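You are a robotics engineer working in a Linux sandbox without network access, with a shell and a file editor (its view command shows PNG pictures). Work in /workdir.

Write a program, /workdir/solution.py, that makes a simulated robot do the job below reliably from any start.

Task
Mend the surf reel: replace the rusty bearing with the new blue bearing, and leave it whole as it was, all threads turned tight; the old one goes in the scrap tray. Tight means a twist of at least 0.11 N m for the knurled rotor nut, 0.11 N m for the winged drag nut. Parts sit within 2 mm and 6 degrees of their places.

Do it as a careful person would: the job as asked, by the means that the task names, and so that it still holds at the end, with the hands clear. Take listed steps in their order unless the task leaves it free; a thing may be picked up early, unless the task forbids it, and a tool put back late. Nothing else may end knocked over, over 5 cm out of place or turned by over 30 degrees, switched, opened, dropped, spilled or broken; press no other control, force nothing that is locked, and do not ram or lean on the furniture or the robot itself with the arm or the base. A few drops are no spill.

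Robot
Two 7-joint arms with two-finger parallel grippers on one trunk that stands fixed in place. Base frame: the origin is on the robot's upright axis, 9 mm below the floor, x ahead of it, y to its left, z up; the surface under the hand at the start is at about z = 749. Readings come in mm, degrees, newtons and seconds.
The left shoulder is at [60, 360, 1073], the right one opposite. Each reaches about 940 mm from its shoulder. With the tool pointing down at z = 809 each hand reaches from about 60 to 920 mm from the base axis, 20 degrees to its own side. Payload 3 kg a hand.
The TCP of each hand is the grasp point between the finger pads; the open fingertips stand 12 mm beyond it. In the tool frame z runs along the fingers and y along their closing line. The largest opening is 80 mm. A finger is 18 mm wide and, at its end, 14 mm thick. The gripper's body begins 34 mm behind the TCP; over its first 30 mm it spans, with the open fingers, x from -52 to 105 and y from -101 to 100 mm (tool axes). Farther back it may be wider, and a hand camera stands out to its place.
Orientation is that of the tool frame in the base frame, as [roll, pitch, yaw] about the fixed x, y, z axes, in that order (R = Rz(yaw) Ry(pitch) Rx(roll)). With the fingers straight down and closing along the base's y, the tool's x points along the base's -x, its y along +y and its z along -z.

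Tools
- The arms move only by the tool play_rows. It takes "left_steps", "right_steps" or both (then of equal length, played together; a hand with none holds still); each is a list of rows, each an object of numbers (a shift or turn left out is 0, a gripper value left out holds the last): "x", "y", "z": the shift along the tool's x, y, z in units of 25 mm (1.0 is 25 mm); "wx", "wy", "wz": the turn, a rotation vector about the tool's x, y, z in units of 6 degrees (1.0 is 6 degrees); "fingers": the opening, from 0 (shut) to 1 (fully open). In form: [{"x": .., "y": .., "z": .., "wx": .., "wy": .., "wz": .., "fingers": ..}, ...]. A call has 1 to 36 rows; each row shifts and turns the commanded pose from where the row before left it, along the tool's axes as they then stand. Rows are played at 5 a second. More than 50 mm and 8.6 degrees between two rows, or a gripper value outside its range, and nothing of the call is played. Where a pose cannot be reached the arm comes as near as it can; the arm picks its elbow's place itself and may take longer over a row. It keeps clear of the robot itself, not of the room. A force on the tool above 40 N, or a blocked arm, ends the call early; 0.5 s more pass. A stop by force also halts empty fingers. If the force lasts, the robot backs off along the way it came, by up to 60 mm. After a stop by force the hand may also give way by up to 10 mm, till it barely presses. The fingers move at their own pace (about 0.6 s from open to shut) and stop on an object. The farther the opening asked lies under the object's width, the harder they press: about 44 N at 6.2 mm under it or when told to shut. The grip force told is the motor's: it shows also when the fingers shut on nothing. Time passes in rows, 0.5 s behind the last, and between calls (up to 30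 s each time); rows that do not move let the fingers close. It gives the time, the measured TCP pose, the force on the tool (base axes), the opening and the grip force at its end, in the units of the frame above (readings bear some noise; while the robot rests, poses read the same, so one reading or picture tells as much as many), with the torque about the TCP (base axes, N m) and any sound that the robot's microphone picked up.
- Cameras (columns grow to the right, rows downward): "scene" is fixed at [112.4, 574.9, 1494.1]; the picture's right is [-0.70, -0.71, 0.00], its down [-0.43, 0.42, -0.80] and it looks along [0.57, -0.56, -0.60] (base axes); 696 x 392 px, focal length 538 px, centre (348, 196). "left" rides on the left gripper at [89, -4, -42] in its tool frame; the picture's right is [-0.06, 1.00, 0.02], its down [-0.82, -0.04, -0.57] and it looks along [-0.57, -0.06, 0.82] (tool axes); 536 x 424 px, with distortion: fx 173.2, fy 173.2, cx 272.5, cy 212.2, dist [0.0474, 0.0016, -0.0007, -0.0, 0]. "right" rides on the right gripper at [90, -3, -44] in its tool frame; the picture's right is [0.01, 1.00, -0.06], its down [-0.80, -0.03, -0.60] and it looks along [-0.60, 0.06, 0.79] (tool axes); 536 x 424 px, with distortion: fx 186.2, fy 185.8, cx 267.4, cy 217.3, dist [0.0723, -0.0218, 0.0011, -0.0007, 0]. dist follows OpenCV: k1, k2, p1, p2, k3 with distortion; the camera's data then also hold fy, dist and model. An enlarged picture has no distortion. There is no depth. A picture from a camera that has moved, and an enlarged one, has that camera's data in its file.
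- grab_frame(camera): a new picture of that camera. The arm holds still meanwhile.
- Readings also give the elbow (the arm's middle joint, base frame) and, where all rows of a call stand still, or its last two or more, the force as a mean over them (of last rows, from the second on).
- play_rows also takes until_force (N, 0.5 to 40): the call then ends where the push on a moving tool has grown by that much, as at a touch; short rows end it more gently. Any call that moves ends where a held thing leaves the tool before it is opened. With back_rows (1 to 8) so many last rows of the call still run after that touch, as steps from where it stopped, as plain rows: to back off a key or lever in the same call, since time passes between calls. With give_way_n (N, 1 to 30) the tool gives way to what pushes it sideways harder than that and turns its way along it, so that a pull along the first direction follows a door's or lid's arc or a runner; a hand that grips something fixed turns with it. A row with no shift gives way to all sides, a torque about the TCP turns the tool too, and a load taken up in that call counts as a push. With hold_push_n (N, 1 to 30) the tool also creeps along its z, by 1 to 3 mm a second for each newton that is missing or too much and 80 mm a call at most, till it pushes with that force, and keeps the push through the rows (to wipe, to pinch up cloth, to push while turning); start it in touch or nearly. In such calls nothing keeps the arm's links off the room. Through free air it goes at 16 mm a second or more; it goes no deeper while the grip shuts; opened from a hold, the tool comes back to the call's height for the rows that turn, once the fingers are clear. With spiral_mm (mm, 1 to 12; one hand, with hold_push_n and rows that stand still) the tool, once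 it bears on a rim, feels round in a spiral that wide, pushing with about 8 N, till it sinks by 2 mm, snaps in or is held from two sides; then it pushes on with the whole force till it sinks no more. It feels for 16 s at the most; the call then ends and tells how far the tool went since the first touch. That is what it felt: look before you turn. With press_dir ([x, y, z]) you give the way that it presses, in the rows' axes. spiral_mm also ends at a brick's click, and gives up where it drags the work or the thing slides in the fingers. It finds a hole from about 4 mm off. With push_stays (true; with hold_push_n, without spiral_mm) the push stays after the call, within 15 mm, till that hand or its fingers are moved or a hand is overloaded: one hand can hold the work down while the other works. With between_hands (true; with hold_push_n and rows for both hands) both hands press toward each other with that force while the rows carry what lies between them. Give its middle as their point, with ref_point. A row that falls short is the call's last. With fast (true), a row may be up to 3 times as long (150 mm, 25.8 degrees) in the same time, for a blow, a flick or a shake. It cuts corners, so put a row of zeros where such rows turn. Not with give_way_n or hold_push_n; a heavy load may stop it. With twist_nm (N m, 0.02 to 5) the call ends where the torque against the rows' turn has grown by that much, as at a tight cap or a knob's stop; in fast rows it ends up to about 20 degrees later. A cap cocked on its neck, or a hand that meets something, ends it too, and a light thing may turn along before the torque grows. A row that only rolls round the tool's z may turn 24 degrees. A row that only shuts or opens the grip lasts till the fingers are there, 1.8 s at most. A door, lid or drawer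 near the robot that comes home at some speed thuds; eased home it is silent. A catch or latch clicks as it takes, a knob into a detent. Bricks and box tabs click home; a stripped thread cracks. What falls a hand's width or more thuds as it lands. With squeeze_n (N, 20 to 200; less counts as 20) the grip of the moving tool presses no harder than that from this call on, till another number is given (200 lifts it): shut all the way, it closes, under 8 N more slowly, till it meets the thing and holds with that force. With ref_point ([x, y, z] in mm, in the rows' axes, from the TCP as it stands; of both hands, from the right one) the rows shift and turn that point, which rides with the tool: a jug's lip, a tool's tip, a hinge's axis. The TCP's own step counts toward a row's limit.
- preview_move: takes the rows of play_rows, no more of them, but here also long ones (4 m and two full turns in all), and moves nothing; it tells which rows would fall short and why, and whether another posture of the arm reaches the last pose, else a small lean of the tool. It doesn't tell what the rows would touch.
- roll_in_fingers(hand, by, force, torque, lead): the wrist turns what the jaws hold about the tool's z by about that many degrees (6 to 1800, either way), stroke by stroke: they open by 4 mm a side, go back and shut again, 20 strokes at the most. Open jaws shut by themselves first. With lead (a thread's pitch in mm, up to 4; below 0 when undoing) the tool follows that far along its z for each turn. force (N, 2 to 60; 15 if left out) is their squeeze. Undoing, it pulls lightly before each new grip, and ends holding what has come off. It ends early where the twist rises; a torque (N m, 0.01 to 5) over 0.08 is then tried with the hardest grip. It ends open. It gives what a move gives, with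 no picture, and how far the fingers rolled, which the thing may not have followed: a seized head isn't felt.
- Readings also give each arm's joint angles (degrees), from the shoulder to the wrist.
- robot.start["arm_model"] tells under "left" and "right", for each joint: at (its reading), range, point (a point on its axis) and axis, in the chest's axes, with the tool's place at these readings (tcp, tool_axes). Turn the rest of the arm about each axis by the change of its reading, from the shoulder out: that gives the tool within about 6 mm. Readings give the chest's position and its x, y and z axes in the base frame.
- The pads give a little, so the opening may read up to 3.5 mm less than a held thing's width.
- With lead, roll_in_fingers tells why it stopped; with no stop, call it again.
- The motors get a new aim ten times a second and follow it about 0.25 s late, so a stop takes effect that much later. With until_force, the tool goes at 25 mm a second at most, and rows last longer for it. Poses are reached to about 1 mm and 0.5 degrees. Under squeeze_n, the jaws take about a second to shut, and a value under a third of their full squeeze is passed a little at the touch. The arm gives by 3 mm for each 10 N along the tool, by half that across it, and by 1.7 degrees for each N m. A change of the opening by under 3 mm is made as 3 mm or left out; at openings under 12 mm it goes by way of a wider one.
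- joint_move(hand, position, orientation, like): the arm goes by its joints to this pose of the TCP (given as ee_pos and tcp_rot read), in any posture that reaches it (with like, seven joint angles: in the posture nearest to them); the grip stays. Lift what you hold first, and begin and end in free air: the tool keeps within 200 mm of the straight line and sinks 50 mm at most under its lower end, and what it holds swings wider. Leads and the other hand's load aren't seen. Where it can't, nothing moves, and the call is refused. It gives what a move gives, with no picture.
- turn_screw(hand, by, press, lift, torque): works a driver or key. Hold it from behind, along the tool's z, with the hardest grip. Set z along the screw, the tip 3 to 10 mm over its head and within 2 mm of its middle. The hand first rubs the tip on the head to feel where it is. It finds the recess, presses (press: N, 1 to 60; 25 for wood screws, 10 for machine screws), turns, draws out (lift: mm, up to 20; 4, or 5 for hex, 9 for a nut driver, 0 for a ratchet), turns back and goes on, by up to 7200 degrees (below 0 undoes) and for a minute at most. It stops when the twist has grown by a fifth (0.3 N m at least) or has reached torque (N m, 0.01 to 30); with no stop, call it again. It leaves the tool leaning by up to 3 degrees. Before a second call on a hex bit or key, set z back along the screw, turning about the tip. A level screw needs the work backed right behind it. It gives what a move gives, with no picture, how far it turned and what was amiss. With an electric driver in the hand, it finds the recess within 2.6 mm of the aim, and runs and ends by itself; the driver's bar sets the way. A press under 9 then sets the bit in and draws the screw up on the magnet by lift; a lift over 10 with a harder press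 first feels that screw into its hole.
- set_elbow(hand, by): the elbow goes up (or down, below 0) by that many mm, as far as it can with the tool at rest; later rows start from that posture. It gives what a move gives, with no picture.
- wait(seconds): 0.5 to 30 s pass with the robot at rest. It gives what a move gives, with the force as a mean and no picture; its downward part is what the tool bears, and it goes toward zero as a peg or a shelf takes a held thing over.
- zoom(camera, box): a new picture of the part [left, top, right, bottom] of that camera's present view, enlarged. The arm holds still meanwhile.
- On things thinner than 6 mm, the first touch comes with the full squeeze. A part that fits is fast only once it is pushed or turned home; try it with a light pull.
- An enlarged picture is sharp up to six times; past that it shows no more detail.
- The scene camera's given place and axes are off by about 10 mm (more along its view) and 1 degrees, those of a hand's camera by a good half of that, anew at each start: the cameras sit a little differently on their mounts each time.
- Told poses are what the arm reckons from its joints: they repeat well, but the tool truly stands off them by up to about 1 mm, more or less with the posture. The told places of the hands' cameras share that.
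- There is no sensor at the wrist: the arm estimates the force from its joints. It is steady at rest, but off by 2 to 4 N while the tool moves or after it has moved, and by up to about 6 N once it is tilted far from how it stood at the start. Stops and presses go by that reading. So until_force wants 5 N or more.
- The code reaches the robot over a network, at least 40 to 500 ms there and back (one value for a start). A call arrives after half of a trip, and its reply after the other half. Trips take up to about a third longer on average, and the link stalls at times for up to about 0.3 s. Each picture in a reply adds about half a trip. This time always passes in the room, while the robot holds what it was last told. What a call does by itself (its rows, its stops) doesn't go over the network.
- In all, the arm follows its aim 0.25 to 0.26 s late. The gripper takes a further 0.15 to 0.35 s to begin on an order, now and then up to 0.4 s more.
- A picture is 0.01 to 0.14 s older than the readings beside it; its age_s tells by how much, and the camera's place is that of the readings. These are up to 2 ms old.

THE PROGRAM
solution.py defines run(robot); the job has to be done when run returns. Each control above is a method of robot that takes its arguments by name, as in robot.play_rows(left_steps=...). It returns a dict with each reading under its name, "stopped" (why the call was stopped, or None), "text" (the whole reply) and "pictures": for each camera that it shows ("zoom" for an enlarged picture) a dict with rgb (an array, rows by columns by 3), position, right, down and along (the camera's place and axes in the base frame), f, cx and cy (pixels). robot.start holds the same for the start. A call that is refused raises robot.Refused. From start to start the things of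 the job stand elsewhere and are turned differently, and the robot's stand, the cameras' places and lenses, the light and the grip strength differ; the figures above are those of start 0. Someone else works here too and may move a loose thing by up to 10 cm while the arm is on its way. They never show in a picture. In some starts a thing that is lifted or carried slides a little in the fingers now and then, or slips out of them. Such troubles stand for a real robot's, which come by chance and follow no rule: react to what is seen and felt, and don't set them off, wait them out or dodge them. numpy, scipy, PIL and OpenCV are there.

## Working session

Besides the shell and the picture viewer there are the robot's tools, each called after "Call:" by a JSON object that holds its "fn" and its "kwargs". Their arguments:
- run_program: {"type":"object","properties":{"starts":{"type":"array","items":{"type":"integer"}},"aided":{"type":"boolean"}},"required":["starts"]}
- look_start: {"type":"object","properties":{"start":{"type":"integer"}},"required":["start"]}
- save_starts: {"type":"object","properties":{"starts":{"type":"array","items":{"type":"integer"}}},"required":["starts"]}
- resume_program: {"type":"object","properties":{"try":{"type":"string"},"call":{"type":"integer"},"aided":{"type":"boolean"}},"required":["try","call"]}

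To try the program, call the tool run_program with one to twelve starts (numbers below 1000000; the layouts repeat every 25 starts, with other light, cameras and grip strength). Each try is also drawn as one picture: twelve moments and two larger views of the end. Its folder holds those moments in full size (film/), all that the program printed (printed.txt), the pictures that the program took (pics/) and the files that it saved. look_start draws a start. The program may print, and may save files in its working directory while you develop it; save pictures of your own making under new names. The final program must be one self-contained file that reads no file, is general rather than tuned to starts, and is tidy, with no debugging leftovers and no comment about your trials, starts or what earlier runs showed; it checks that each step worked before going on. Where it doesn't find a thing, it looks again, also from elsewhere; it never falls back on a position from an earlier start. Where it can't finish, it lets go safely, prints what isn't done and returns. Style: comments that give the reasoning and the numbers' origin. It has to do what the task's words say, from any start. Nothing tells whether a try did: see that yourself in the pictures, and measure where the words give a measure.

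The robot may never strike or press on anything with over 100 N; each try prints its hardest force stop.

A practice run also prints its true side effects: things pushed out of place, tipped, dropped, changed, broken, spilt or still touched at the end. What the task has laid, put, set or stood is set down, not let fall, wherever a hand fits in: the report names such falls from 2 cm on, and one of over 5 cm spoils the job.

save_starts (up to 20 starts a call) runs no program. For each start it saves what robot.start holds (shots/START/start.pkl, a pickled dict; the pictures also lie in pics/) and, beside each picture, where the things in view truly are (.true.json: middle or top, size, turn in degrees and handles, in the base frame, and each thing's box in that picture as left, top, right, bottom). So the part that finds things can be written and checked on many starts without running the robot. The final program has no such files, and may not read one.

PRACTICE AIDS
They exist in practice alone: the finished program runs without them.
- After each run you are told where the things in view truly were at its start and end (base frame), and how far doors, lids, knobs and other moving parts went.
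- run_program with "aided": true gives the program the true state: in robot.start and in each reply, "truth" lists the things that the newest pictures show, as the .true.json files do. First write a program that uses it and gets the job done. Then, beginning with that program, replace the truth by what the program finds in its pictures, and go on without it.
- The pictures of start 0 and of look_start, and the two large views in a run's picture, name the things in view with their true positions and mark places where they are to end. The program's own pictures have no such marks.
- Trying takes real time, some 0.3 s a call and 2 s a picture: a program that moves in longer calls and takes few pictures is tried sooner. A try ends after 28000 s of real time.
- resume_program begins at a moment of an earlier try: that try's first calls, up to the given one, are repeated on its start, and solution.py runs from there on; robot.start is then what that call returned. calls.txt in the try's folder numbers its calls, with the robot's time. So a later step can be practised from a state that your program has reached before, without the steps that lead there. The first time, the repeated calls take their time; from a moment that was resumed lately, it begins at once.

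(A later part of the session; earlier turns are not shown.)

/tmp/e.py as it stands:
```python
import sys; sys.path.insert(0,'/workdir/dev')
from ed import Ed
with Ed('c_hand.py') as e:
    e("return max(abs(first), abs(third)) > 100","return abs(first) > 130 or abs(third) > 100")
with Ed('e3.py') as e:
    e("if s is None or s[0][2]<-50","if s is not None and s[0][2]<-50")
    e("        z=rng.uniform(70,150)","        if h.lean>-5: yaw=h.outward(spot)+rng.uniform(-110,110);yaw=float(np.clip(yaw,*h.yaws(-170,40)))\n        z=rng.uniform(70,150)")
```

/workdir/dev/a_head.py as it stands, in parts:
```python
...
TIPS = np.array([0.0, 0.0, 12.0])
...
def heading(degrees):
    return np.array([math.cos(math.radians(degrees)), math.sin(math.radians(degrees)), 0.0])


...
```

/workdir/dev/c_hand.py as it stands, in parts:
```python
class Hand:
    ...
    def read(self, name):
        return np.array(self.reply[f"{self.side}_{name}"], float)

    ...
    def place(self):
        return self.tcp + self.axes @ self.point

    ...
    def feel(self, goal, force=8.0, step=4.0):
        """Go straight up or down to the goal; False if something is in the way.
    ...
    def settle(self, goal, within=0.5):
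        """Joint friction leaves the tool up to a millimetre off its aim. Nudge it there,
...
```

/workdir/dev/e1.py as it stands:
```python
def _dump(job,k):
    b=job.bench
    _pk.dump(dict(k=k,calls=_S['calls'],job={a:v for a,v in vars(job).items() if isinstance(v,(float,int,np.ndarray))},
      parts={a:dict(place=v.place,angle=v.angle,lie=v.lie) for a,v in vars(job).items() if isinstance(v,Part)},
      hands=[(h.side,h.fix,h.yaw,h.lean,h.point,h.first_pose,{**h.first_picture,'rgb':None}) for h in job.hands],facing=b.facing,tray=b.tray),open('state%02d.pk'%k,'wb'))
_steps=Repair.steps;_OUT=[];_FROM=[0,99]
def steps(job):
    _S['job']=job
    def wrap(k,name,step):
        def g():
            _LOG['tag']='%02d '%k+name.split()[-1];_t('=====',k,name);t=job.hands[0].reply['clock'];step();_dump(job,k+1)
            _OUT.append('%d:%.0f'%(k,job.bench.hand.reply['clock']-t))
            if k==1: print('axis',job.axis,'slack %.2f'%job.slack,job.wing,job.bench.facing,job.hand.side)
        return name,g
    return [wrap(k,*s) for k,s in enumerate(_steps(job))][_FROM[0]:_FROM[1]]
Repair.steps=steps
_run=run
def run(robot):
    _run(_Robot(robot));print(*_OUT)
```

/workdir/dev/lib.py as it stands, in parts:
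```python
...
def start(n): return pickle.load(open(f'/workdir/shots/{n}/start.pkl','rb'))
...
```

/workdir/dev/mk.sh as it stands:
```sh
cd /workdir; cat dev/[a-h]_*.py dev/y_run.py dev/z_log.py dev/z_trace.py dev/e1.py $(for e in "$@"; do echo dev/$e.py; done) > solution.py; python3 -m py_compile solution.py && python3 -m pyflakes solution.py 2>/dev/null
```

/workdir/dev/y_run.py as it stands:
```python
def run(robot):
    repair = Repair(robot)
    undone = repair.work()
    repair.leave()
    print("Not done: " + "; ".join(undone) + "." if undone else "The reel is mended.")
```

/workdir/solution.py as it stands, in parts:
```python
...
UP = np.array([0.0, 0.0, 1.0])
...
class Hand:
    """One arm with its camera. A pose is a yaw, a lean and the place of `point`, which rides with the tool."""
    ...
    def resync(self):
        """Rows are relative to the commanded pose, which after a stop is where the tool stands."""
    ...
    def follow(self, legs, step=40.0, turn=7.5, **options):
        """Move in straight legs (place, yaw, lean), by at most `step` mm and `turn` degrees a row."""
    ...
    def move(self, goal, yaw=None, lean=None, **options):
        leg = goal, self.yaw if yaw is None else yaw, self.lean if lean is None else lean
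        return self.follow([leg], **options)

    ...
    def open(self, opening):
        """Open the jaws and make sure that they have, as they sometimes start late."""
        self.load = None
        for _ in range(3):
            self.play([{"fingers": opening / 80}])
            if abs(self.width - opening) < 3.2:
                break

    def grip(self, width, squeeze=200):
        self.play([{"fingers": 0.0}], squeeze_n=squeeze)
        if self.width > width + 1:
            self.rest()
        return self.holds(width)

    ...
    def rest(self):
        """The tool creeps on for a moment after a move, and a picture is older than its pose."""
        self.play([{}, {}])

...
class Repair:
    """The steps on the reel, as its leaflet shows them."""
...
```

```bash
cd /workdir; awk "/===== 15 /{f=1} /===== 16 /{f=0} f" runs/068_start161/trace.txt | cut -c1-220 | tail -90
```

```text
    move -130.0 -> True #638 t=1339.0 l at=[ -0.3  -0.1 116.5] y=-130 l=25 w=18.9 g=33 F=[ 2.1 -3.2  0.2] Tz=0.07 j=[  61.  -13.   77. -107.] err=[-0.3 -0.1  0.5] nud=[-0.1 -0.2  0.8]
    grip 19.1 -> True #641 t=1345.7 l at=[ -0.5   0.3 116. ] y=-42 l=25 w=18.9 g=33 F=[-1.7 -1.4 -0.3] Tz=0.08 j=[ 44. -23.  53.  -8.] err=[-0.5  0.3  0. ] nud=[-0.1 -0.2  0.8]
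    move -130.0 -> True #642 t=1348.8 l at=[  0.5   0.6 116.5] y=-130 l=25 w=19.3 g=34 F=[ 3.2 -1.   0.7] Tz=-0.11 j=[  61.  -12.   78. -107.] err=[0.5 0.6 0.5] nud=[-0.1 -0.2  0.8]
    grip 19.1 -> True #645 t=1355.6 l at=[ -0.   -0.2 116.2] y=-42 l=25 w=19.1 g=33 F=[-3.1 -1.   0.4] Tz=-0.05 j=[ 43. -22.  53.  -8.] err=[-0.1 -0.2  0.2] nud=[-0.1 -0.2  0.8]
    move -130.0 -> True #646 t=1359.5 l at=[  0.5   0.7 116.8] y=-130 l=25 w=19.3 g=33 F=[ 4.7 -2.7  0.5] Tz=-0.24 j=[  60.  -12.   77. -108.] err=[0.6 0.7 0.8] nud=[-0.1 -0.2  0.8]
    grip 19.1 -> True #649 t=1367.0 l at=[  0.   -0.2 115.9] y=-42 l=25 w=19.3 g=33 F=[-0.4 -1.2 -1.4] Tz=0.03 j=[ 41. -20.  52. -10.] err=[ 0.  -0.2 -0.1] nud=[-0.1 -0.2  0.8]
      | stopped in row 5 (left hand): the torque grew by the amount asked; the commanded pose is now the measured one
    move -130.0 -> False #650 t=1368.9 l at=[ -0.1  -0.1 116.1] y=-68 l=25 w=19.1 g=33 F=[-1.2 -1.1 -0.2] Tz=0.11 j=[ 53. -28.  61. -42.] err=[0. 0. 0.] nud=[0. 0. 0.]
    grip 19.1 -> True #653 t=1373.5 l at=[ -0.1  -0.2 115.8] y=-42 l=25 w=19.3 g=33 F=[-0.2 -0.2 -0.3] Tz=-0.08 j=[ 41. -20.  52. -10.] err=[-0.  -0.2 -0.2] nud=[0. 0. 0.]
      | stopped in row 3 (left hand): the torque grew by the amount asked; the commanded pose is now the measured one
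    move -130.0 -> False #654 t=1374.9 l at=[  0.1  -0.3 115.8] y=-58 l=25 w=18.7 g=33 F=[-1.8 -0.7  0.2] Tz=-0.1 j=[ 48. -25.  57. -30.] err=[0. 0. 0.] nud=[0. 0. 0.]
    grip 19.1 -> True #657 t=1379.8 l at=[ -0.1  -0.1 115.8] y=-42 l=25 w=19.3 g=33 F=[-2.8 -1.4  0.2] Tz=0.04 j=[ 40. -20.  51. -11.] err=[-0.1 -0.1 -0.1] nud=[0. 0. 0.]
    move -130.0 -> True #658 t=1383.0 l at=[  0.6   0.7 116.8] y=-130 l=25 w=19.3 g=33 F=[ 4.5 -0.2  1.3] Tz=-0.01 j=[  58.  -13.   76. -108.] err=[0.6 0.7 0.8] nud=[0. 0. 0.]
    grip 19.1 -> True #661 t=1390.7 l at=[ -0.1  -0.1 116.1] y=-42 l=25 w=19.3 g=33 F=[-1.6 -1.  -0.9] Tz=-0.03 j=[ 39. -19.  50. -11.] err=[-0.1 -0.1  0.1] nud=[0. 0. 0.]
    move -130.0 -> True #662 t=1393.8 l at=[  0.2   0.2 117. ] y=-130 l=25 w=19.3 g=33 F=[ 2.1 -0.9  3. ] Tz=-0.29 j=[  58.  -13.   76. -108.] err=[0.1 0.2 1. ] nud=[0. 0. 0.]
    grip 19.1 -> True #665 t=1400.6 l at=[ -0.1  -0.  115.5] y=-42 l=25 w=19.3 g=33 F=[-1.5  0.  -0.2] Tz=-0.09 j=[ 40. -20.  51. -10.] err=[-0.  -0.  -0.5] nud=[0. 0. 0.]
    move -130.0 -> True #666 t=1404.4 l at=[  0.3   0.3 116.6] y=-130 l=25 w=19.3 g=33 F=[3.4 0.2 1.7] Tz=-0.07 j=[  58.  -13.   76. -108.] err=[0.3 0.3 0.7] nud=[0. 0. 0.]
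    grip 19.1 -> True #669 t=1410.9 l at=[ -0.2   0.2 116.1] y=-42 l=25 w=19.1 g=33 F=[-2.2 -0.4 -0.8] Tz=0.06 j=[ 40. -20.  51. -10.] err=[-0.2  0.2  0.1] nud=[0. 0. 0.]
    move -130.0 -> True #670 t=1414.0 l at=[  0.5   0.6 116.8] y=-130 l=25 w=19.3 g=33 F=[ 4.9 -1.3  2.3] Tz=-0.26 j=[  58.  -13.   76. -107.] err=[0.6 0.5 0.8] nud=[0. 0. 0.]
    grip 19.1 -> True #673 t=1421.0 l at=[ -0.2   0.1 116.4] y=-42 l=25 w=19.1 g=33 F=[-0.3 -0.8 -0.6] Tz=0.03 j=[ 39. -19.  50. -11.] err=[-0.3  0.1  0.4] nud=[0. 0. 0.]
    move -130.0 -> True #674 t=1425.5 l at=[  0.4   0.8 116.9] y=-130 l=25 w=19.3 g=33 F=[ 6.3 -2.9  1.4] Tz=-0.03 j=[  57.  -13.   76. -108.] err=[0.4 0.7 0.9] nud=[0. 0. 0.]
    grip 19.1 -> True #677 t=1432.8 l at=[ -0.2  -0.  116.3] y=-42 l=25 w=19.1 g=33 F=[-0.5  0.2  0.9] Tz=-0.12 j=[ 38. -18.  50. -12.] err=[-0.2 -0.   0.3] nud=[0. 0. 0.]
      | stopped in row 5 (left hand): the torque grew by the amount asked; the commanded pose is now the measured one
    move -130.0 -> False #678 t=1434.5 l at=[ -0.4   0.4 116.3] y=-66 l=25 w=19.1 g=33 F=[-1.9 -1.7 -2. ] Tz=0.05 j=[ 49. -26.  58. -42.] err=[0. 0. 0.] nud=[0. 0. 0.]
    grip 19.1 -> True #681 t=1439.3 l at=[  0.6  -0.7 116.1] y=-42 l=25 w=19.3 g=33 F=[-0.8  1.1 -0.1] Tz=-0.1 j=[ 37. -18.  50. -14.] err=[ 0.6 -0.7  0.1] nud=[0. 0. 0.]
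    move -130.0 -> True #682 t=1443.2 l at=[  0.8   1.2 116.5] y=-130 l=25 w=19.3 g=33 F=[0.9 0.1 1.1] Tz=-0.01 j=[  56.  -12.   76. -108.] err=[0.8 1.2 0.5] nud=[0. 0. 0.]
    grip 19.1 -> True #685 t=1449.7 l at=[  0.5  -0.3 116. ] y=-42 l=25 w=19.1 g=33 F=[-1.9 -0.5  0.6] Tz=0.04 j=[ 38. -18.  50. -13.] err=[ 0.5 -0.3  0. ] nud=[0. 0. 0.]
    move -130.0 -> True #686 t=1452.7 l at=[  0.7   1.  116.6] y=-130 l=25 w=19.3 g=32 F=[ 3.1 -0.8  1.8] Tz=-0.19 j=[  56.  -12.   75. -109.] err=[0.7 1.  0.6] nud=[0. 0. 0.]
    grip 19.1 -> True #689 t=1458.9 l at=[  0.5  -0.2 116. ] y=-42 l=25 w=19.3 g=33 F=[-1.9  0.  -1.1] Tz=0.02 j=[ 39. -19.  51. -12.] err=[ 0.4 -0.2 -0. ] nud=[0. 0. 0.]
    move -130.0 -> True #690 t=1462.2 l at=[  0.5   0.9 116.8] y=-130 l=25 w=19.3 g=34 F=[1.5 2.1 0.2] Tz=-0.07 j=[  57.  -12.   76. -108.] err=[0.5 0.8 0.8] nud=[0. 0. 0.]
    grip 19.1 -> True #693 t=1468.6 l at=[  0.3  -0.2 116. ] y=-42 l=25 w=19.3 g=33 F=[-1.1  0.2 -0.4] Tz=0.01 j=[ 40. -20.  51. -12.] err=[ 0.2 -0.1  0. ] nud=[0. 0. 0.]
    move -130.0 -> True #694 t=1471.7 l at=[  0.5   0.7 116.7] y=-130 l=25 w=19.3 g=32 F=[-1.6  1.   3.2] Tz=-0.09 j=[  56.  -11.   76. -108.] err=[0.5 0.7 0.7] nud=[0. 0. 0.]
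    grip 19.1 -> True #697 t=1478.0 l at=[  0.2  -0.2 116.4] y=-42 l=25 w=19.1 g=33 F=[-0.7  0.3 -0.7] Tz=-0.14 j=[ 40. -20.  51. -11.] err=[ 0.1 -0.2  0.4] nud=[0. 0. 0.]
      | stopped in row 4 (left hand): the torque grew by the amount asked; the commanded pose is now the measured one
    move -130.0 -> False #698 t=1479.7 l at=[  0.1  -0.3 116.4] y=-65 l=25 w=19.1 g=33 F=[-1.1 -1.4 -1.5] Tz=-0.03 j=[ 51. -26.  59. -40.] err=[0. 0. 0.] nud=[0. 0. 0.]
    grip 19.1 -> True #701 t=1484.8 l at=[ -0.3   0.  115.5] y=-42 l=25 w=19.1 g=33 F=[-0.2  0.8 -1.7] Tz=-0.14 j=[ 39. -19.  51. -12.] err=[-0.3  0.  -0.5] nud=[0. 0. 0.]
      | stopped in row 3 (left hand): the torque grew by the amount asked; the commanded pose is now the measured one
    move -130.0 -> False #702 t=1485.9 l at=[ -0.2  -0.3 115.7] y=-49 l=25 w=18.9 g=32 F=[-2.5 -0.4 -1.4] Tz=-0.09 j=[ 43. -22.  53. -21.] err=[0. 0. 0.] nud=[0. 0. 0.]
    grip 19.1 -> True #705 t=1490.3 l at=[ -0.2  -0.  115.6] y=-42 l=25 w=19.1 g=32 F=[-1.4 -0.2 -0.6] Tz=0.1 j=[ 39. -19.  51. -12.] err=[-0.2 -0.1 -0.4] nud=[0. 0. 0.]
    move -130.0 -> True #706 t=1493.4 l at=[  0.5   0.6 116.6] y=-130 l=25 w=19.3 g=33 F=[ 4.2 -1.6  2.8] Tz=0.06 j=[  56.  -12.   76. -109.] err=[0.5 0.6 0.6] nud=[0. 0. 0.]
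    grip 19.1 -> True #709 t=1500.4 l at=[  0.1   0.1 115.8] y=-42 l=25 w=19.3 g=34 F=[-1.7 -1.5  0.9] Tz=0.03 j=[ 37. -17.  49. -14.] err=[ 0.1  0.1 -0.2] nud=[0. 0. 0.]
    move -130.0 -> True #710 t=1503.7 l at=[  0.6   1.  116.5] y=-130 l=25 w=19.3 g=33 F=[ 3.2 -0.6  1.7] Tz=-0.05 j=[  56.  -12.   75. -109.] err=[0.6 0.9 0.5] nud=[0. 0. 0.]
    grip 19.1 -> True #713 t=1510.8 l at=[ -0.1   0.3 116.3] y=-42 l=25 w=19.1 g=33 F=[-2.9 -1.1 -1.8] Tz=-0.09 j=[ 36. -17.  49. -15.] err=[-0.1  0.3  0.3] nud=[0. 0. 0.]
      | stopped in row 8 (left hand): the torque grew by the amount asked; the commanded pose is now the measured one
    move -130.0 -> False #714 t=1514.0 l at=[ -0.    1.6 116.3] y=-93 l=25 w=19.1 g=32 F=[ 0.  -1.3 -1.1] Tz=-0.16 j=[ 55. -25.  65. -72.] err=[0. 0. 0.] nud=[0. 0. 0.]
    grip 19.1 -> True #717 t=1519.4 l at=[  0.3  -0.3 116.2] y=-42 l=25 w=19.3 g=33 F=[-0.5  0.9 -0.6] Tz=0.08 j=[ 36. -17.  49. -15.] err=[ 0.3 -0.3  0.3] nud=[0. 0. 0.]
    move -130.0 -> True #718 t=1522.6 l at=[ -0.1  -0.6 116.7] y=-130 l=25 w=19.3 g=33 F=[ 0.7 -0.5  2.9] Tz=-0.23 j=[  55.  -12.   75. -109.] err=[-0.  -0.6  0.7] nud=[0. 0. 0.]
    grip 19.1 -> True #721 t=1529.0 l at=[  0.3  -0.3 115.7] y=-42 l=25 w=19.3 g=32 F=[-1.6 -0.9 -2.4] Tz=-0.01 j=[ 37. -18.  50. -14.] err=[ 0.3 -0.3 -0.3] nud=[0. 0. 0.]
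    move -130.0 -> True #722 t=1532.4 l at=[ -0.3  -0.3 116.7] y=-130 l=25 w=19.3 g=33 F=[-0.5 -1.3  3.5] Tz=-0.25 j=[  55.  -12.   75. -109.] err=[-0.4 -0.3  0.7] nud=[0. 0. 0.]
    grip 19.1 -> True #725 t=1539.2 l at=[  0.2  -0.6 115.8] y=-42 l=25 w=19.3 g=33 F=[-1.3  0.4 -1.1] Tz=-0.02 j=[ 38. -18.  50. -13.] err=[ 0.2 -0.6 -0.1] nud=[0. 0. 0.]
    move -130.0 -> True #726 t=1542.6 l at=[ -0.5  -0.8 116.4] y=-130 l=25 w=19.3 g=33 F=[-4.6 -0.2  3.5] Tz=-0.2 j=[  55.  -12.   75. -109.] err=[-0.5 -0.8  0.4] nud=[0. 0. 0.]
    grip 19.1 -> True #729 t=1549.5 l at=[  0.5  -0.5 116. ] y=-42 l=25 w=19.3 g=33 F=[ 1.  -1.   0.5] Tz=0.02 j=[ 36. -16.  49. -15.] err=[ 0.5 -0.5  0. ] nud=[0. 0. 0.]
      | stopped in row 7 (left hand): the torque grew by the amount asked; the commanded pose is now the measured one
    move -130.0 -> False #730 t=1551.8 l at=[ -0.   -0.1 116.4] y=-89 l=25 w=19.1 g=33 F=[-0.6 -0.8 -1.3] Tz=-0.16 j=[ 54. -25.  64. -68.] err=[0. 0. 0.] nud=[0. 0. 0.]
    grip 19.1 -> True #733 t=1557.3 l at=[  0.2  -0.1 116.2] y=-42 l=25 w=19.1 g=34 F=[-0.9  0.3 -0.6] Tz=0.0 j=[ 35. -16.  49. -14.] err=[ 0.2 -0.1  0.2] nud=[0. 0. 0.]
    move -130.0 -> True #734 t=1560.4 l at=[  0.1   0.1 116.9] y=-130 l=25 w=19.3 g=33 F=[ 1.  -0.5  3.9] Tz=-0.24 j=[  55.  -12.   74. -108.] err=[0.1 0.1 0.9] nud=[0. 0. 0.]
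    grip 19.1 -> True #737 t=1566.8 l at=[ -0.3  -0.  116.5] y=-42 l=25 w=19.1 g=33 F=[-0.3 -0.9 -0.7] Tz=-0.09 j=[ 36. -17.  49. -13.] err=[-0.4 -0.   0.5] nud=[0. 0. 0.]
      | stopped in row 2 (left hand): the torque grew by the amount asked; the commanded pose is now the measured one
    move -130.0 -> False #738 t=1568.0 l at=[ -0.2  -0.2 116.4] y=-49 l=25 w=18.9 g=33 F=[-1.  -1.3 -0.7] Tz=-0.13 j=[ 41. -20.  52. -23.] err=[0. 0. 0.] nud=[0. 0. 0.]
    grip 19.1 -> True #741 t=1572.7 l at=[ -0.1   0.1 115.5] y=-42 l=25 w=19.3 g=33 F=[-2.7 -2.5 -0.4] Tz=0.01 j=[ 37. -17.  49. -14.] err=[-0.2  0.1 -0.5] nud=[0. 0. 0.]
    move -130.0 -> True #742 t=1575.8 l at=[  0.7   0.5 116.4] y=-130 l=25 w=19.3 g=33 F=[ 3.9 -0.8 -0.5] Tz=-0.06 j=[  55.  -12.   74. -109.] err=[0.7 0.6 0.4] nud=[0. 0. 0.]
    grip 19.1 -> True #745 t=1582.2 l at=[  0.   -0.2 115.5] y=-42 l=25 w=19.3 g=33 F=[-1.5 -0.3 -0.4] Tz=0.02 j=[ 37. -18.  50. -13.] err=[ 0.  -0.2 -0.5] nud=[0. 0. 0.]
    move -130.0 -> True #746 t=1585.3 l at=[  0.4   0.6 116.6] y=-130 l=25 w=19.3 g=32 F=[ 5.7 -1.5  0.4] Tz=-0.13 j=[  55.  -12.   75. -109.] err=[0.5 0.6 0.6] nud=[0. 0. 0.]
    grip 19.1 -> True #749 t=1592.8 l at=[  0.2  -0.2 115.9] y=-42 l=25 w=19.3 g=34 F=[-1.6 -2.1  0.6] Tz=0.05 j=[ 36. -17.  49. -15.] err=[ 0.2 -0.2 -0. ] nud=[0. 0. 0.]
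    move -130.0 -> True #750 t=1596.3 l at=[  0.1   0.3 116.5] y=-130 l=25 w=19.3 g=33 F=[ 2.9 -1.6 -0.1] Tz=-0.14 j=[  54.  -11.   74. -109.] err=[0.1 0.3 0.5] nud=[0. 0. 0.]
    grip 19.1 -> True #753 t=1603.0 l at=[ -0.4   0.3 115.7] y=-42 l=25 w=19.3 g=33 F=[-2.3  0.1 -0.4] Tz=-0.05 j=[ 37. -17.  49. -14.] err=[-0.4  0.3 -0.3] nud=[0. 0. 0.]
    move -130.0 -> True #754 t=1606.3 l at=[  0.2   0.2 116.6] y=-130 l=25 w=19.3 g=33 F=[ 0.3 -0.4  1.9] Tz=-0.25 j=[  54.  -11.   75. -109.] err=[0.2 0.2 0.6] nud=[0. 0. 0.]
    grip 19.1 -> True #757 t=1612.7 l at=[ -0.   -0.2 115.8] y=-42 l=25 w=19.3 g=34 F=[-1.3  0.3  0. ] Tz=-0.12 j=[ 37. -18.  50. -13.] err=[-0.  -0.2 -0.1] nud=[0. 0. 0.]
      | stopped in row 6 (left hand): the torque grew by the amount asked; the commanded pose is now the measured one
    move -130.0 -> False #758 t=1614.4 l at=[ -0.3   0.7 115.8] y=-69 l=25 w=19.1 g=33 F=[-1.8  0.8 -2. ] Tz=-0.03 j=[ 49. -25.  58. -46.] err=[0. 0. 0.] nud=[0. 0. 0.]
    grip 19.1 -> True #761 t=1619.1 l at=[  0.5  -0.5 116.3] y=-42 l=25 w=19.1 g=33 F=[-0.2 -0.5 -0.6] Tz=0.08 j=[ 37. -17.  50. -15.] err=[ 0.4 -0.5  0.3] nud=[0. 0. 0.]
    move -130.0 -> True #762 t=1622.3 l at=[ -0.2  -0.2 116.7] y=-130 l=25 w=19.3 g=33 F=[ 0.5 -1.4  2.5] Tz=-0.14 j=[  56.  -12.   75. -108.] err=[-0.2 -0.2  0.7] nud=[0. 0. 0.]
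    grip 19.1 -> True #765 t=1628.7 l at=[  0.3  -0.4 116.3] y=-42 l=25 w=19.1 g=33 F=[-1.   1.3 -1.3] Tz=0.05 j=[ 38. -18.  50. -13.] err=[ 0.3 -0.3  0.3] nud=[0. 0. 0.]
    move -130.0 -> True #766 t=1631.8 l at=[ -0.4  -0.3 116.8] y=-130 l=25 w=19.3 g=34 F=[-2.3  1.8  4.3] Tz=-0.02 j=[  55.  -12.   75. -109.] err=[-0.4 -0.3  0.8] nud=[0. 0. 0.]
    grip 19.1 -> True #769 t=1638.6 l at=[  0.2  -0.2 115.9] y=-42 l=25 w=19.1 g=34 F=[-0.5  0.5 -1. ] Tz=0.02 j=[ 38. -18.  50. -13.] err=[ 0.1 -0.1 -0.1] nud=[0. 0. 0.]
    move -130.0 -> True #770 t=1641.8 l at=[ -0.4  -0.2 116.8] y=-130 l=25 w=19.3 g=33 F=[-1.9  0.6  3.4] Tz=-0.11 j=[  56.  -12.   75. -109.] err=[-0.4 -0.2  0.9] nud=[0. 0. 0.]
    grip 19.1 -> True #773 t=1648.2 l at=[  0.5  -0.4 116.3] y=-42 l=25 w=19.1 g=33 F=[-0.4 -1.   0.2] Tz=0.0 j=[ 38. -19.  50. -12.] err=[ 0.4 -0.4  0.3] nud=[0. 0. 0.]
      | stopped in row 5 (left hand): the torque grew by the amount asked; the commanded pose is now the measured one
    move -130.0 -> False #774 t=1650.5 l at=[  0.2  -0.9 116.4] y=-73 l=25 w=19.1 g=33 F=[-0.5 -1.   0.1] Tz=-0.05 j=[ 52. -26.  60. -49.] err=[0. 0. 0.] nud=[0. 0. 0.]
    grip 19.1 -> True #777 t=1655.7 l at=[ -0.2  -0.  115.9] y=-42 l=25 w=19.1 g=33 F=[-2.6 -1.1  0.1] Tz=-0.07 j=[ 37. -18.  50. -13.] err=[-0.2  0.  -0.1] nud=[0. 0. 0.]
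    move -130.0 -> True #778 t=1658.8 l at=[  0.6   0.4 116.5] y=-130 l=25 w=19.3 g=33 F=[ 4.3 -0.4  2.1] Tz=-0.05 j=[  56.  -12.   75. -108.] err=[0.6 0.4 0.5] nud=[0. 0. 0.]
    grip 19.1 -> True #781 t=1666.0 l at=[ -0.    0.1 115.8] y=-42 l=25 w=19.3 g=33 F=[-1.9 -0.7  0.5] Tz=-0.19 j=[ 37. -17.  49. -14.] err=[-0.   0.1 -0.2] nud=[0. 0. 0.]
      | stopped in row 3 (left hand): the torque grew by the amount asked; the commanded pose is now the measured one
    move -130.0 -> False #782 t=1667.2 l at=[ -0.1  -0.  115.7] y=-48 l=25 w=18.9 g=33 F=[-0.9 -1.7 -0.5] Tz=-0.21 j=[ 40. -20.  51. -22.] err=[0. 0. 0.] nud=[0. 0. 0.]
    grip 19.1 -> True #785 t=1671.3 l at=[ -0.   -0.1 116.4] y=-42 l=25 w=19.1 g=33 F=[-0.8 -1.2 -0.4] Tz=-0.11 j=[ 36. -17.  49. -14.] err=[-0.1 -0.1  0.4] nud=[0. 0. 0.]
      | stopped in row 7 (left hand): the torque grew by the amount asked; the commanded pose is now the measured one
    move -130.0 -> False #786 t=1673.3 l at=[ -0.2   0.3 116.6] y=-79 l=25 w=19.3 g=33 F=[ 1.  -3.8  0.7] Tz=-0.17 j=[ 51. -26.  60. -57.] err=[0. 0. 0.] nud=[0. 0. 0.]
    move -78.9 24.6 -> True #789 t=1680.7 l at=[ -0.3   1.2 230. ] y=-79 l=25 w=33.4 g=0 F=[-0.8 -0.4 -2.2] Tz=-0.06 j=[ 56. -28.  52. -56.] err=[-0.1  0.9  0. ] nud=[0. 0. 0.]
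    feel -> True #789 t=1680.7 l at=[ -0.3   1.2 230. ] y=-79 l=25 w=33.4 g=0 F=[-0.8 -0.4 -2.2] Tz=-0.06 j=[ 56. -28.  52. -56.] err=[-0.1  0.9  0. ] nud=[0. 0. 0.]
    move 0.0 0.0 -> True #790 t=1684.8 l at=[-406.   426.3  430.3] y=0 l=0 w=33.4 g=0 F=[ 1.6 -2.2 -1.3] Tz=-0.13 j=[ 132. -145.   55.    1.] err=[-0.2  0.5 -1.8] nud=[0. 0. 0.]
```

```bash
cd /workdir; cat dev/z_log.py; cat > dev/e6.py <<'EOF'
def run(robot):
    job=_S['job']=Repair(robot);h,o=job.hands;job.axis=ax=np.array([785.8,154.1,749.])
    Z=lambda z:ax+z*UP
    h.yaw=-79;h.resync();h.point=np.array([5.,0,12]);print(h.yaw,h.lean,h.place-ax)
    h.open(25)
    def stair(name,z,a,b,grip,turn=7.5,n=24,T=0.16):
        out=[];Ts=[]
        for k in range(n):
            h.follow([(Z(118.5),h.yaw,25),(Z(118.5),a,25),(Z(z),a,25)])
            if grip: h.grip(19.1)
            else: h.rest()
            ok=h.move(Z(z),b,25,turn=turn,twist_nm=T)
            out.append('%.2f%s'%(T,'' if ok else '*%.0f'%abs(h.yaw-a)));Ts.append(T)
            T=max(.02,T+(-.02 if ok else .02))
            if grip: h.open(25)
        print(name,z,a,b,grip,turn,'mean %.3f'%np.mean(Ts[6:]),*out,flush=True)
    for a,b in ((-42,-72),(-72,-102),(-100,-130)):
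        stair('free',116,a,b,False,T=.1);stair('grip',116,a,b,True)
_I=Hand.__init__
def _init(self,robot,side):
    robot.start.setdefault('pictures',{});robot.start['pictures']=robot.start['pictures'] or {};robot.start['pictures'].setdefault(side,None);_I(self,robot,side)
Hand.__init__=_init
EOF
cp solution.py dev/old/solution_068.py; sh dev/mk.sh e6
```

```text
# ---------------- development logging ----------------
import pickle as _pk
_LOG = {"n": 0, "tag": ""}
def _save(hand, view, kind, target=None):
    p = dict(view.picture); p["rgb"] = cv2.imencode(".png", np.asarray(p["rgb"], np.uint8))[1].tobytes()
    d = dict(picture=p, kind=kind, target=target, tag=_LOG["tag"], tcp=hand.tcp, axes=hand.axes, yaw=hand.yaw, lean=hand.lean,
             width=hand.width, side=hand.side, fix=hand.fix, truth=hand.reply.get("truth"), clock=hand.reply.get("clock"))
    _pk.dump(d, open("v%03d_%s.pkl" % (_LOG["n"], _LOG["tag"].replace(" ", "-")), "wb")); _LOG["n"] += 1
_cu, _pi = Hand.close_up, Hand.picture
def _close_up(self, target, radius):
    v = _cu(self, target, radius); _save(self, v, "zoom", np.array(target)); return v
def _picture(self):
    v = _pi(self); _save(self, v, "plain"); return v
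Hand.close_up, Hand.picture = _close_up, _picture
```

Call:
{"fn": "resume_program", "kwargs": {"try": "068_start161", "call": 786, "aided": true}}

```text
start 161: the program ran to its end; ended at 2430 s after 505 calls; force stops 1, the hardest at 40 N; side effects: none; picture: runs/069_start161/film.png
truly, at the start (base frame, mm): blue bearing middle [661.0, 402.0, 752.0], turned -20.0 degrees; surf reel rotor middle [794.0, 155.0, 859.0], turned -86.0 degrees; surf reel spool middle [786.0, 154.0, 879.0], turned -86.0 degrees; winged drag nut middle [786.0, 154.0, 915.0], turned 108.0 degrees; scrap tray top [582.0, 244.0, 751.0], turned 108.0 degrees; scrap tray middle [582.0, 244.0, 758.0], turned 108.0 degrees
truly, at the end (base frame, mm): blue bearing middle [786.0, 154.0, 840.0], turned -74.0 degrees; surf reel rotor middle [794.0, 154.0, 859.0], turned -90.0 degrees; clicker gear middle [596.0, 355.0, 750.0], turned -4.0 degrees; red spool shim middle [656.0, 335.0, 749.0], turned -3.0 degrees; surf reel spool middle [655.0, 75.0, 771.0], turned -89.0 degrees; knurled rotor nut middle [786.0, 154.0, 860.0], turned -7.0 degrees; winged drag nut middle [666.0, 163.0, 756.0], turned -180.0 degrees; rusty bearing middle [581.0, 245.0, 756.0], turned -81.0 degrees; scrap tray top [582.0, 244.0, 751.0], turned 108.0 degrees; scrap tray middle [582.0, 244.0, 758.0], turned 108.0 degrees; pawl spring middle [796.0, 398.0, 751.0], turned -138.0 degrees; red pawl middle [695.0, 434.0, 751.0], turned 34.0 degrees; surf reel leaflet middle [1089.0, 36.0, 880.0], turned -102.0 degrees; fly reel spool middle [891.0, 439.0, 767.0], turned -73.0 degrees; pawl spring middle [825.0, 513.0, 751.0], turned 160.0 degrees; bronze click wheel middle [776.0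, 557.0, 750.0], turned -33.0 degrees
-79 24.6 [ -0.    0.5 115.4]
free 116 -42 -72 False 7.5 mean 0.031 0.10 0.08*30 0.10 0.08 0.06 0.04 0.02 0.02 0.02 0.02 0.02 0.02 0.02*30 0.04*30 0.06*30 0.08 0.06 0.04 0.02 0.02 0.02*30 0.04 0.02 0.02
grip 116 -42 -72 True 7.5 mean 0.121 0.16 0.14*6 0.16 0.14 0.12*22 0.14 0.12 0.10*29 0.12 0.10*12 0.12*30 0.14*16 0.16 0.14 0.12 0.10*17 0.12 0.10*30 0.12*29 0.14 0.12*14 0.14 0.12 0.10
free 116 -72 -102 False 7.5 mean 0.028 0.10*30 0.12 0.10 0.08 0.06 0.04*24 0.06 0.04 0.02 0.02 0.02 0.02 0.02*30 0.04 0.02 0.02 0.02 0.02 0.02 0.02 0.02 0.02*30 0.04*30 0.06
grip 116 -72 -102 True 7.5 mean 0.112 0.16 0.14 0.12 0.10 0.08*14 0.10*29 0.12*0 0.14 0.12*1 0.14 0.12*30 0.14 0.12 0.10*22 0.12 0.10 0.08 0.06*30 0.08*0 0.10*0 0.12*30 0.14 0.12 0.10
free 116 -100 -130 False 7.5 mean 0.041 0.10 0.08 0.06 0.04 0.02 0.02 0.02 0.02*26 0.04 0.02 0.02 0.02*30 0.04 0.02*30 0.04*30 0.06*26 0.08 0.06 0.04*30 0.06*30 0.08 0.06 0.04 0.02
grip 116 -100 -130 True 7.5 mean 0.099 0.16 0.14 0.12*15 0.14 0.12*1 0.14 0.12 0.10*1 0.12*7 0.14*2 0.16 0.14 0.12 0.10 0.08 0.06*0 0.08*1 0.10 0.08 0.06*0 0.08 0.06*1 0.08*0 0.10*8
```

```bash
cd /workdir; cat > dev/e6.py <<'EOF'
def run(robot):
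    job=_S['job']=Repair(robot);h,o=job.hands;job.axis=ax=np.array([785.8,154.1,749.])
    Z=lambda z:ax+z*UP
    h.yaw=-79;h.resync();h.point=np.array([5.,0,12]);print(h.yaw,h.lean,h.place-ax)
    h.open(25)
    def look(tag):
        r=robot.grab_frame(camera=h.side);cv2.imwrite(tag+'.png',np.asarray(r['pictures'][h.side]['rgb'],np.uint8)[...,::-1])
        return [(t['name'][-9:],t.get('yaw')) for t in r.get('truth') or [] if 'rotor' in t['name']]
    def stair(name,z,clear,lean,a,b,grip,turn=7.5,n=16,T=0.16,d=.03,op=25):
        out=[];Ts=[]
        for k in range(n):
            h.follow([(Z(clear),h.yaw,lean),(Z(clear),a,lean),(Z(z),a,lean)])
            if grip: h.grip(19.1)
            else: h.rest()
            w=h.width
            ok=h.move(Z(z),b,lean,turn=turn,twist_nm=T)
            out.append('%.2f%s'%(T,'' if ok else '*%.0f'%abs(h.yaw-a)));Ts.append(T)
            T=max(.02,T+(-d if ok else d))
            if grip: h.open(op)
        print(name,z,lean,a,b,grip,w,'mean %.3f'%np.mean(Ts[6:]),*out,flush=True)
    h.follow([(Z(118.5),h.yaw,25),(Z(118.5),-86,25)]);print(look('a'))
    h.move(Z(180),-86,25,step=10);h.point=TIPS;h.move(Z(180),-86,0)
    for depth in (3,6,12,20):
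        h.open(16);h.move(Z(166-depth),-86,0,step=5);h.settle(Z(166-depth));h.grip(6);h.rest();F0=h.read('contact_force');out=[]
        for k in range(1,7):
            h.move(Z(166-depth)+heading(-86)*k*1.2);out.append('%.1f/%.1f'%((h.place-ax)@heading(-86),(h.read('contact_force')-F0)@heading(-86)))
        print('shaft',depth,h.width,h.read('grasp_force'),*out)
    h.open(24);h.move(Z(185),-86,0);h.point=np.array([9.,0,12]);h.move(Z(185),4,0);print(h.move(Z(185),4,50))
    print(h.feel(Z(145),step=4));h.settle(Z(145))
    print(h.feel(Z(109.5),step=2),h.place-ax,h.read('contact_force'));print(look('b'))
    if h.place[2]-ax[2]<112:
        stair('deep',109.5,109.5,50,14,-6,True,op=24);print(look('c'))
        stair('deepfree',109.5,109.5,50,14,-6,False,T=.1,n=10);print(look('d'))
_I=Hand.__init__
def _init(self,robot,side):
    robot.start.setdefault('pictures',{});robot.start['pictures']=robot.start['pictures'] or {};robot.start['pictures'].setdefault(side,None);_I(self,robot,side)
Hand.__init__=_init
EOF
sh dev/mk.sh e6
```

```text
(no output)
```

Call:
{"fn": "resume_program", "kwargs": {"try": "068_start161", "call": 786, "aided": true}}

```text
start 161: the program ran to its end; ended at 1873 s after 152 calls; force stops 0; side effects: none; picture: runs/070_start161/film.png
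truly, at the start (base frame, mm): blue bearing middle [661.0, 402.0, 752.0], turned -20.0 degrees; surf reel rotor middle [794.0, 155.0, 859.0], turned -86.0 degrees; surf reel spool middle [786.0, 154.0, 879.0], turned -86.0 degrees; winged drag nut middle [786.0, 154.0, 915.0], turned 108.0 degrees; scrap tray top [582.0, 244.0, 751.0], turned 108.0 degrees; scrap tray middle [582.0, 244.0, 758.0], turned 108.0 degrees
truly, at the end (base frame, mm): surf reel rotor middle [794.0, 155.0, 859.0], turned -87.0 degrees; clicker gear middle [596.0, 355.0, 750.0], turned -4.0 degrees; red spool shim middle [656.0, 335.0, 749.0], turned -3.0 degrees; surf reel spool middle [655.0, 75.0, 771.0], turned -89.0 degrees; knurled rotor nut middle [786.0, 154.0, 860.0], turned -8.0 degrees; winged drag nut middle [666.0, 163.0, 756.0], turned -180.0 degrees; rusty bearing middle [581.0, 245.0, 756.0], turned -81.0 degrees; scrap tray top [582.0, 244.0, 751.0], turned 108.0 degrees; scrap tray middle [582.0, 244.0, 758.0], turned 108.0 degrees; pawl spring middle [796.0, 398.0, 751.0], turned -138.0 degrees; red pawl middle [695.0, 434.0, 751.0], turned 34.0 degrees; surf reel leaflet middle [1089.0, 36.0, 880.0], turned -102.0 degrees; fly reel spool middle [891.0, 439.0, 767.0], turned -73.0 degrees; pawl spring middle [825.0, 513.0, 751.0], turned 160.0 degrees; bronze click wheel middle [776.0, 557.0, 750.0], turned -33.0 degrees
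-79 24.6 [ -0.    0.5 115.4]
[('eel rotor', -89.0), ('rotor nut', -4.0)]
shaft 3 5.2 32.9 0.2/-2.4 0.2/-4.3 0.2/-6.2 0.2/-10.0 0.2/-11.2 0.1/-13.1
shaft 6 5.5 33.6 0.3/-2.4 0.3/-4.6 0.3/-6.5 0.3/-8.3 0.3/-11.1 0.3/-13.1
shaft 12 5.5 32.9 0.2/-2.2 0.2/-4.2 0.2/-6.2 0.2/-8.2 0.2/-11.2 0.2/-13.2
shaft 20 5.5 33.2 -0.1/-2.1 -0.1/-4.3 -0.1/-6.6 -0.1/-8.4 -0.1/-10.3 -0.1/-14.0
True
True
True [  0.   -0.  109.6] [-2.2  0.9 -2.5]
[('eel rotor', -89.0), ('rotor nut', -4.0)]
deep 109.5 50 14 -6 True 19.5 mean 0.187 0.16*19 0.19 0.16*14 0.19*20 0.22 0.19 0.16 0.13*13 0.16*19 0.19 0.16*19 0.19*15 0.22*17 0.25 0.22 0.19*19
[('eel rotor', -101.0), ('rotor nut', -10.0)]
deepfree 109.5 50 14 -6 False 24.1 mean 0.050 0.10*20 0.13 0.10 0.07 0.04 0.02*0 0.05*1 0.08 0.05 0.02
[('eel rotor', -87.0), ('rotor nut', -8.0)]
```

```bash
cd /workdir; python3 - <<'EOF'
import cv2,numpy as np
im=[cv2.imread('runs/070_start161/%s.png'%k) for k in 'abcd']
cv2.imwrite('pics/m.png',np.vstack([np.hstack(im[:2]),np.hstack(im[2:])]))
EOF
ls shots | head; python3 - <<'EOF'
import json,glob
f=sorted(glob.glob('/workdir/shots/0/pics/*.true.json'))[0]
print(open(f).read()[:2500])
EOF
```

```text
0
1
10
11
2
25
26
27
28
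29
{"time_s": 0.0, "things": [{"name": "blue bearing", "centre": [453.0, 65.0, 754.0], "size": [22.0, 22.0, 11.0], "yaw": -21.0, "tilt": 0, "foot_top_z": [749.0, 760.0], "box": [186, 62, 199, 77]}, {"name": "surf reel rotor", "centre": [607.0, 84.0, 861.0], "size": [80.0, 64.0, 56.0], "yaw": -89.0, "tilt": 0, "foot_top_z": [833.0, 889.0], "box": [181, 141, 224, 179]}, {"name": "surf reel spool", "centre": [599.0, 84.0, 881.0], "size": [57.0, 57.0, 49.0], "yaw": -89.0, "tilt": 0, "foot_top_z": [857.0, 906.0], "box": [183, 141, 219, 177]}, {"name": "winged drag nut", "centre": [599.0, 84.0, 915.0], "size": [34.0, 34.0, 19.0], "yaw": -89.0, "tilt": 0, "foot_top_z": [905.0, 924.0], "box": [185, 154, 207, 173]}, {"name": "scrap tray", "top": [666.0, -88.0, 753.0], "size": [92.0, 72.0], "yaw": -97.0}]}
```

View /workdir/pics/m.png

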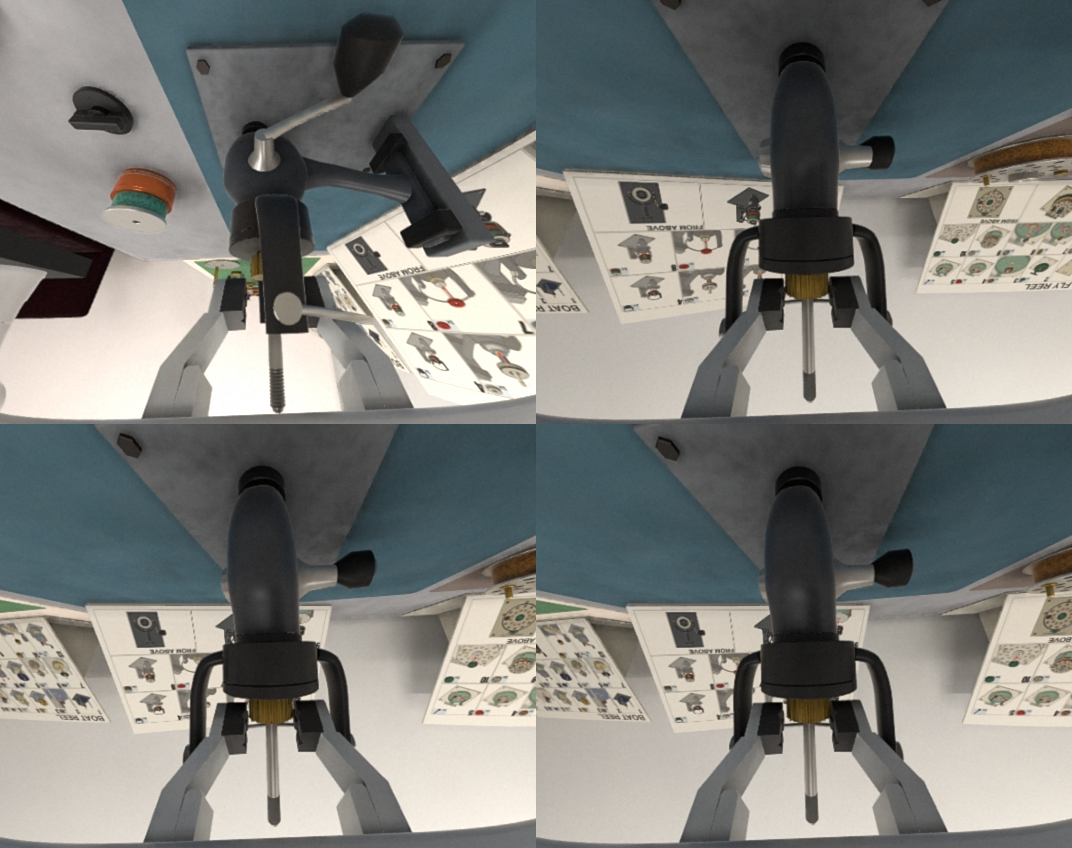

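```bash
cd /workdir; cat > dev/e6.py <<'EOF'
def run(robot):
    job=_S['job']=Repair(robot);h,o=job.hands;job.axis=ax=np.array([785.8,154.1,749.])
    Z=lambda z:ax+z*UP
    h.yaw=-79;h.resync();h.point=np.array([5.,0,12])
    h.open(25)
    def look():
        r=robot.grab_frame(camera=h.side)
        return '/'.join('%.0f'%t.get('yaw') for t in r.get('truth') or [] if 'rotor' in t['name'])
    h.follow([(Z(118.5),h.yaw,25),(Z(118.5),-86,25)]);print(look())
    h.move(Z(180),-86,25,step=10);h.point=TIPS;h.move(Z(180),-86,0)
    def slide(z,yaw,way=1):
        h.rest();F0=h.read('contact_force');out=[]
        for k in range(1,9):
            h.move(Z(z)+heading(yaw)*k*2.5*way);d=(h.place-ax)@heading(yaw);out.append('%.1f/%.1f'%(d,(h.read('contact_force')-F0)@heading(yaw)))
            if abs(d)>2.5: break
        print('slide',z,h.width,h.read('grasp_force'),*out);h.move(h.place)
    for depth in (3,12):
        h.open(16);h.move(Z(166-depth),-86,0,step=5);h.settle(Z(166-depth));h.grip(6);slide(166-depth,-86)
    h.open(24);h.move(Z(185),-86,0);h.point=np.array([9.,0,12]);h.move(Z(185),4,0);h.move(Z(185),4,50)
    h.feel(Z(145),step=4);h.settle(Z(145));z=109.5
    print(h.feel(Z(z),step=2),h.place-ax,h.read('contact_force'),look())
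    def regrip(a,sq=200):
        h.open(24);h.move(Z(z),a,50);h.grip(19.1,sq)
    for k in range(3):
        regrip(-6);h.move(Z(z),14,50,turn=3);print('undo',look())
    for k in range(4):
        regrip(14);out=[look()]
        for a in (10,6,2,-2,-6):
            h.move(Z(z),a,50,turn=1);out.append(look()+' (%.2f %.1f)'%(h.read('torque')[2],h.width))
        print('do',*out)
    h.open(24);print(look());robot.wait(seconds=30);print(look())
    regrip(4);slide(z,4,1);h.open(24);print(look())
_I=Hand.__init__
def _init(self,robot,side):
    robot.start.setdefault('pictures',{});robot.start['pictures']=robot.start['pictures'] or {};robot.start['pictures'].setdefault(side,None);_I(self,robot,side)
Hand.__init__=_init
EOF
sh dev/mk.sh e6
```

```text
(no output)
```

Call:
{"fn": "resume_program", "kwargs": {"try": "068_start161", "call": 786, "aided": true}}

```text
start 161: the program ran to its end; ended at 1844 s after 134 calls; force stops 1, the hardest at 40 N; side effects: none; picture: runs/071_start161/film.png
truly, at the start (base frame, mm): blue bearing middle [661.0, 402.0, 752.0], turned -20.0 degrees; surf reel rotor middle [794.0, 155.0, 859.0], turned -86.0 degrees; surf reel spool middle [786.0, 154.0, 879.0], turned -86.0 degrees; winged drag nut middle [786.0, 154.0, 915.0], turned 108.0 degrees; scrap tray top [582.0, 244.0, 751.0], turned 108.0 degrees; scrap tray middle [582.0, 244.0, 758.0], turned 108.0 degrees
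truly, at the end (base frame, mm): surf reel rotor middle [794.0, 155.0, 859.0], turned -87.0 degrees; clicker gear middle [596.0, 355.0, 750.0], turned -4.0 degrees; red spool shim middle [656.0, 335.0, 749.0], turned -3.0 degrees; surf reel spool middle [655.0, 75.0, 771.0], turned -89.0 degrees; knurled rotor nut middle [786.0, 154.0, 860.0], turned -9.0 degrees; winged drag nut middle [666.0, 163.0, 756.0], turned -180.0 degrees; rusty bearing middle [581.0, 245.0, 756.0], turned -81.0 degrees; scrap tray top [582.0, 244.0, 751.0], turned 108.0 degrees; scrap tray middle [582.0, 244.0, 758.0], turned 108.0 degrees; pawl spring middle [796.0, 398.0, 751.0], turned -138.0 degrees; red pawl middle [695.0, 434.0, 751.0], turned 34.0 degrees; surf reel leaflet middle [1089.0, 36.0, 880.0], turned -102.0 degrees; fly reel spool middle [891.0, 439.0, 767.0], turned -73.0 degrees; pawl spring middle [825.0, 513.0, 751.0], turned 160.0 degrees; bronze click wheel middle [776.0, 557.0, 750.0], turned -33.0 degrees
-89/-4
slide 163 5.2 33.1 -0.1/-3.7 -0.2/-9.5 -0.1/-13.4 -0.1/-17.1 -0.2/-21.6 -0.1/-25.5 -0.1/-31.2 -0.1/-3.3
slide 154 5.5 32.8 0.3/-3.8 0.3/-10.6 0.3/-14.0 0.4/-17.5 0.3/-23.0 0.3/-26.1 0.3/-32.5 0.3/-35.6
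True [  0.    0.3 110.2] [-1.6 -0.7 -3. ] -89/-4
undo -89/4
undo -87/24
undo -88/44
do -70/44 -70/40 (-0.09 19.5) -71/37 (-0.02 19.5) -75/33 (-0.05 19.5) -80/29 (-0.03 19.5) -84/25 (-0.10 19.5)
do -85/22 -85/18 (-0.08 19.3) -85/15 (-0.05 19.3) -85/11 (-0.09 19.3) -85/7 (-0.09 19.3) -85/4 (-0.13 19.3)
do -83/4 -83/1 (0.05 19.3) -83/-2 (0.03 19.3) -83/-5 (0.03 19.3) -83/-9 (0.11 19.3) -83/-9 (0.14 18.9)
do -84/-9 -84/-9 (0.05 19.3) -84/-9 (0.04 19.3) -84/-9 (0.28 19.3) -84/-9 (0.18 19.3) -84/-9 (0.20 18.9)
-89/-9
-89/-9
slide 109.5 19.7 32.7 0.1/-8.2 0.1/-13.6 1.8/-17.7 4.0/-18.1
-87/-9
```

```bash
cd /workdir; cat > dev/e6.py <<'EOF'
def run(robot):
    job=_S['job']=Repair(robot);h,o=job.hands;job.axis=ax=np.array([785.8,154.1,749.])
    Z=lambda z:ax+z*UP
    h.yaw=-79;h.resync();h.point=np.array([5.,0,12])
    h.open(25)
    def look():
        r=robot.grab_frame(camera=h.side)
        return '/'.join('%.0f'%t.get('yaw') for t in r.get('truth') or [] if 'rotor' in t['name'])
    h.follow([(Z(118.5),h.yaw,25),(Z(118.5),-86,25)]);print(look())
    h.move(Z(180),-86,25,step=10);h.point=TIPS;h.move(Z(180),-86,0)
    h.open(24);h.move(Z(185),-86,0);h.point=np.array([9.,0,12]);h.move(Z(185),4,0);h.move(Z(185),4,50)
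    h.feel(Z(145),step=4);h.settle(Z(145));z=109.5
    print(h.feel(Z(z),step=2),h.place-ax,h.read('contact_force'),look())
    for z,fw,sq,turn in ((109.5,0,200,2),(109.5,0,20,2),(109.5,0,26,2),(109.5,0,200,7.5),(108.3,0,200,2),(111.5,0,200,2),(113.5,0,200,2),(109.5,-2.5,200,2),(109.5,0,200,2)):
        P=Z(z)+fw*heading(4)
        def stroke(a,b,sq=200,turn=3):
            h.open(24);h.move(P,a,50);h.grip(19.1,sq);g=h.read('grasp_force');h.move(P,b,50,turn=turn);h.open(24);return look()+'(%.0f)'%g
        print(z,fw,sq,turn,'undo',*[stroke(-4,12) for k in range(2)],'do',*[stroke(12,-4,sq,turn) for k in range(5)])
    h.move(Z(109.5),4,50)
    for k in range(4):
        for j in range(4): robot.wait(seconds=30)
        print('wait',look())
    for a in (30,-22,30,-22,4):
        h.move(Z(109.5),a,50,turn=4);print('swing',a,look())
_I=Hand.__init__
def _init(self,robot,side):
    robot.start.setdefault('pictures',{});robot.start['pictures']=robot.start['pictures'] or {};robot.start['pictures'].setdefault(side,None);_I(self,robot,side)
Hand.__init__=_init
EOF
sh dev/mk.sh e6
```

```text
(no output)
```

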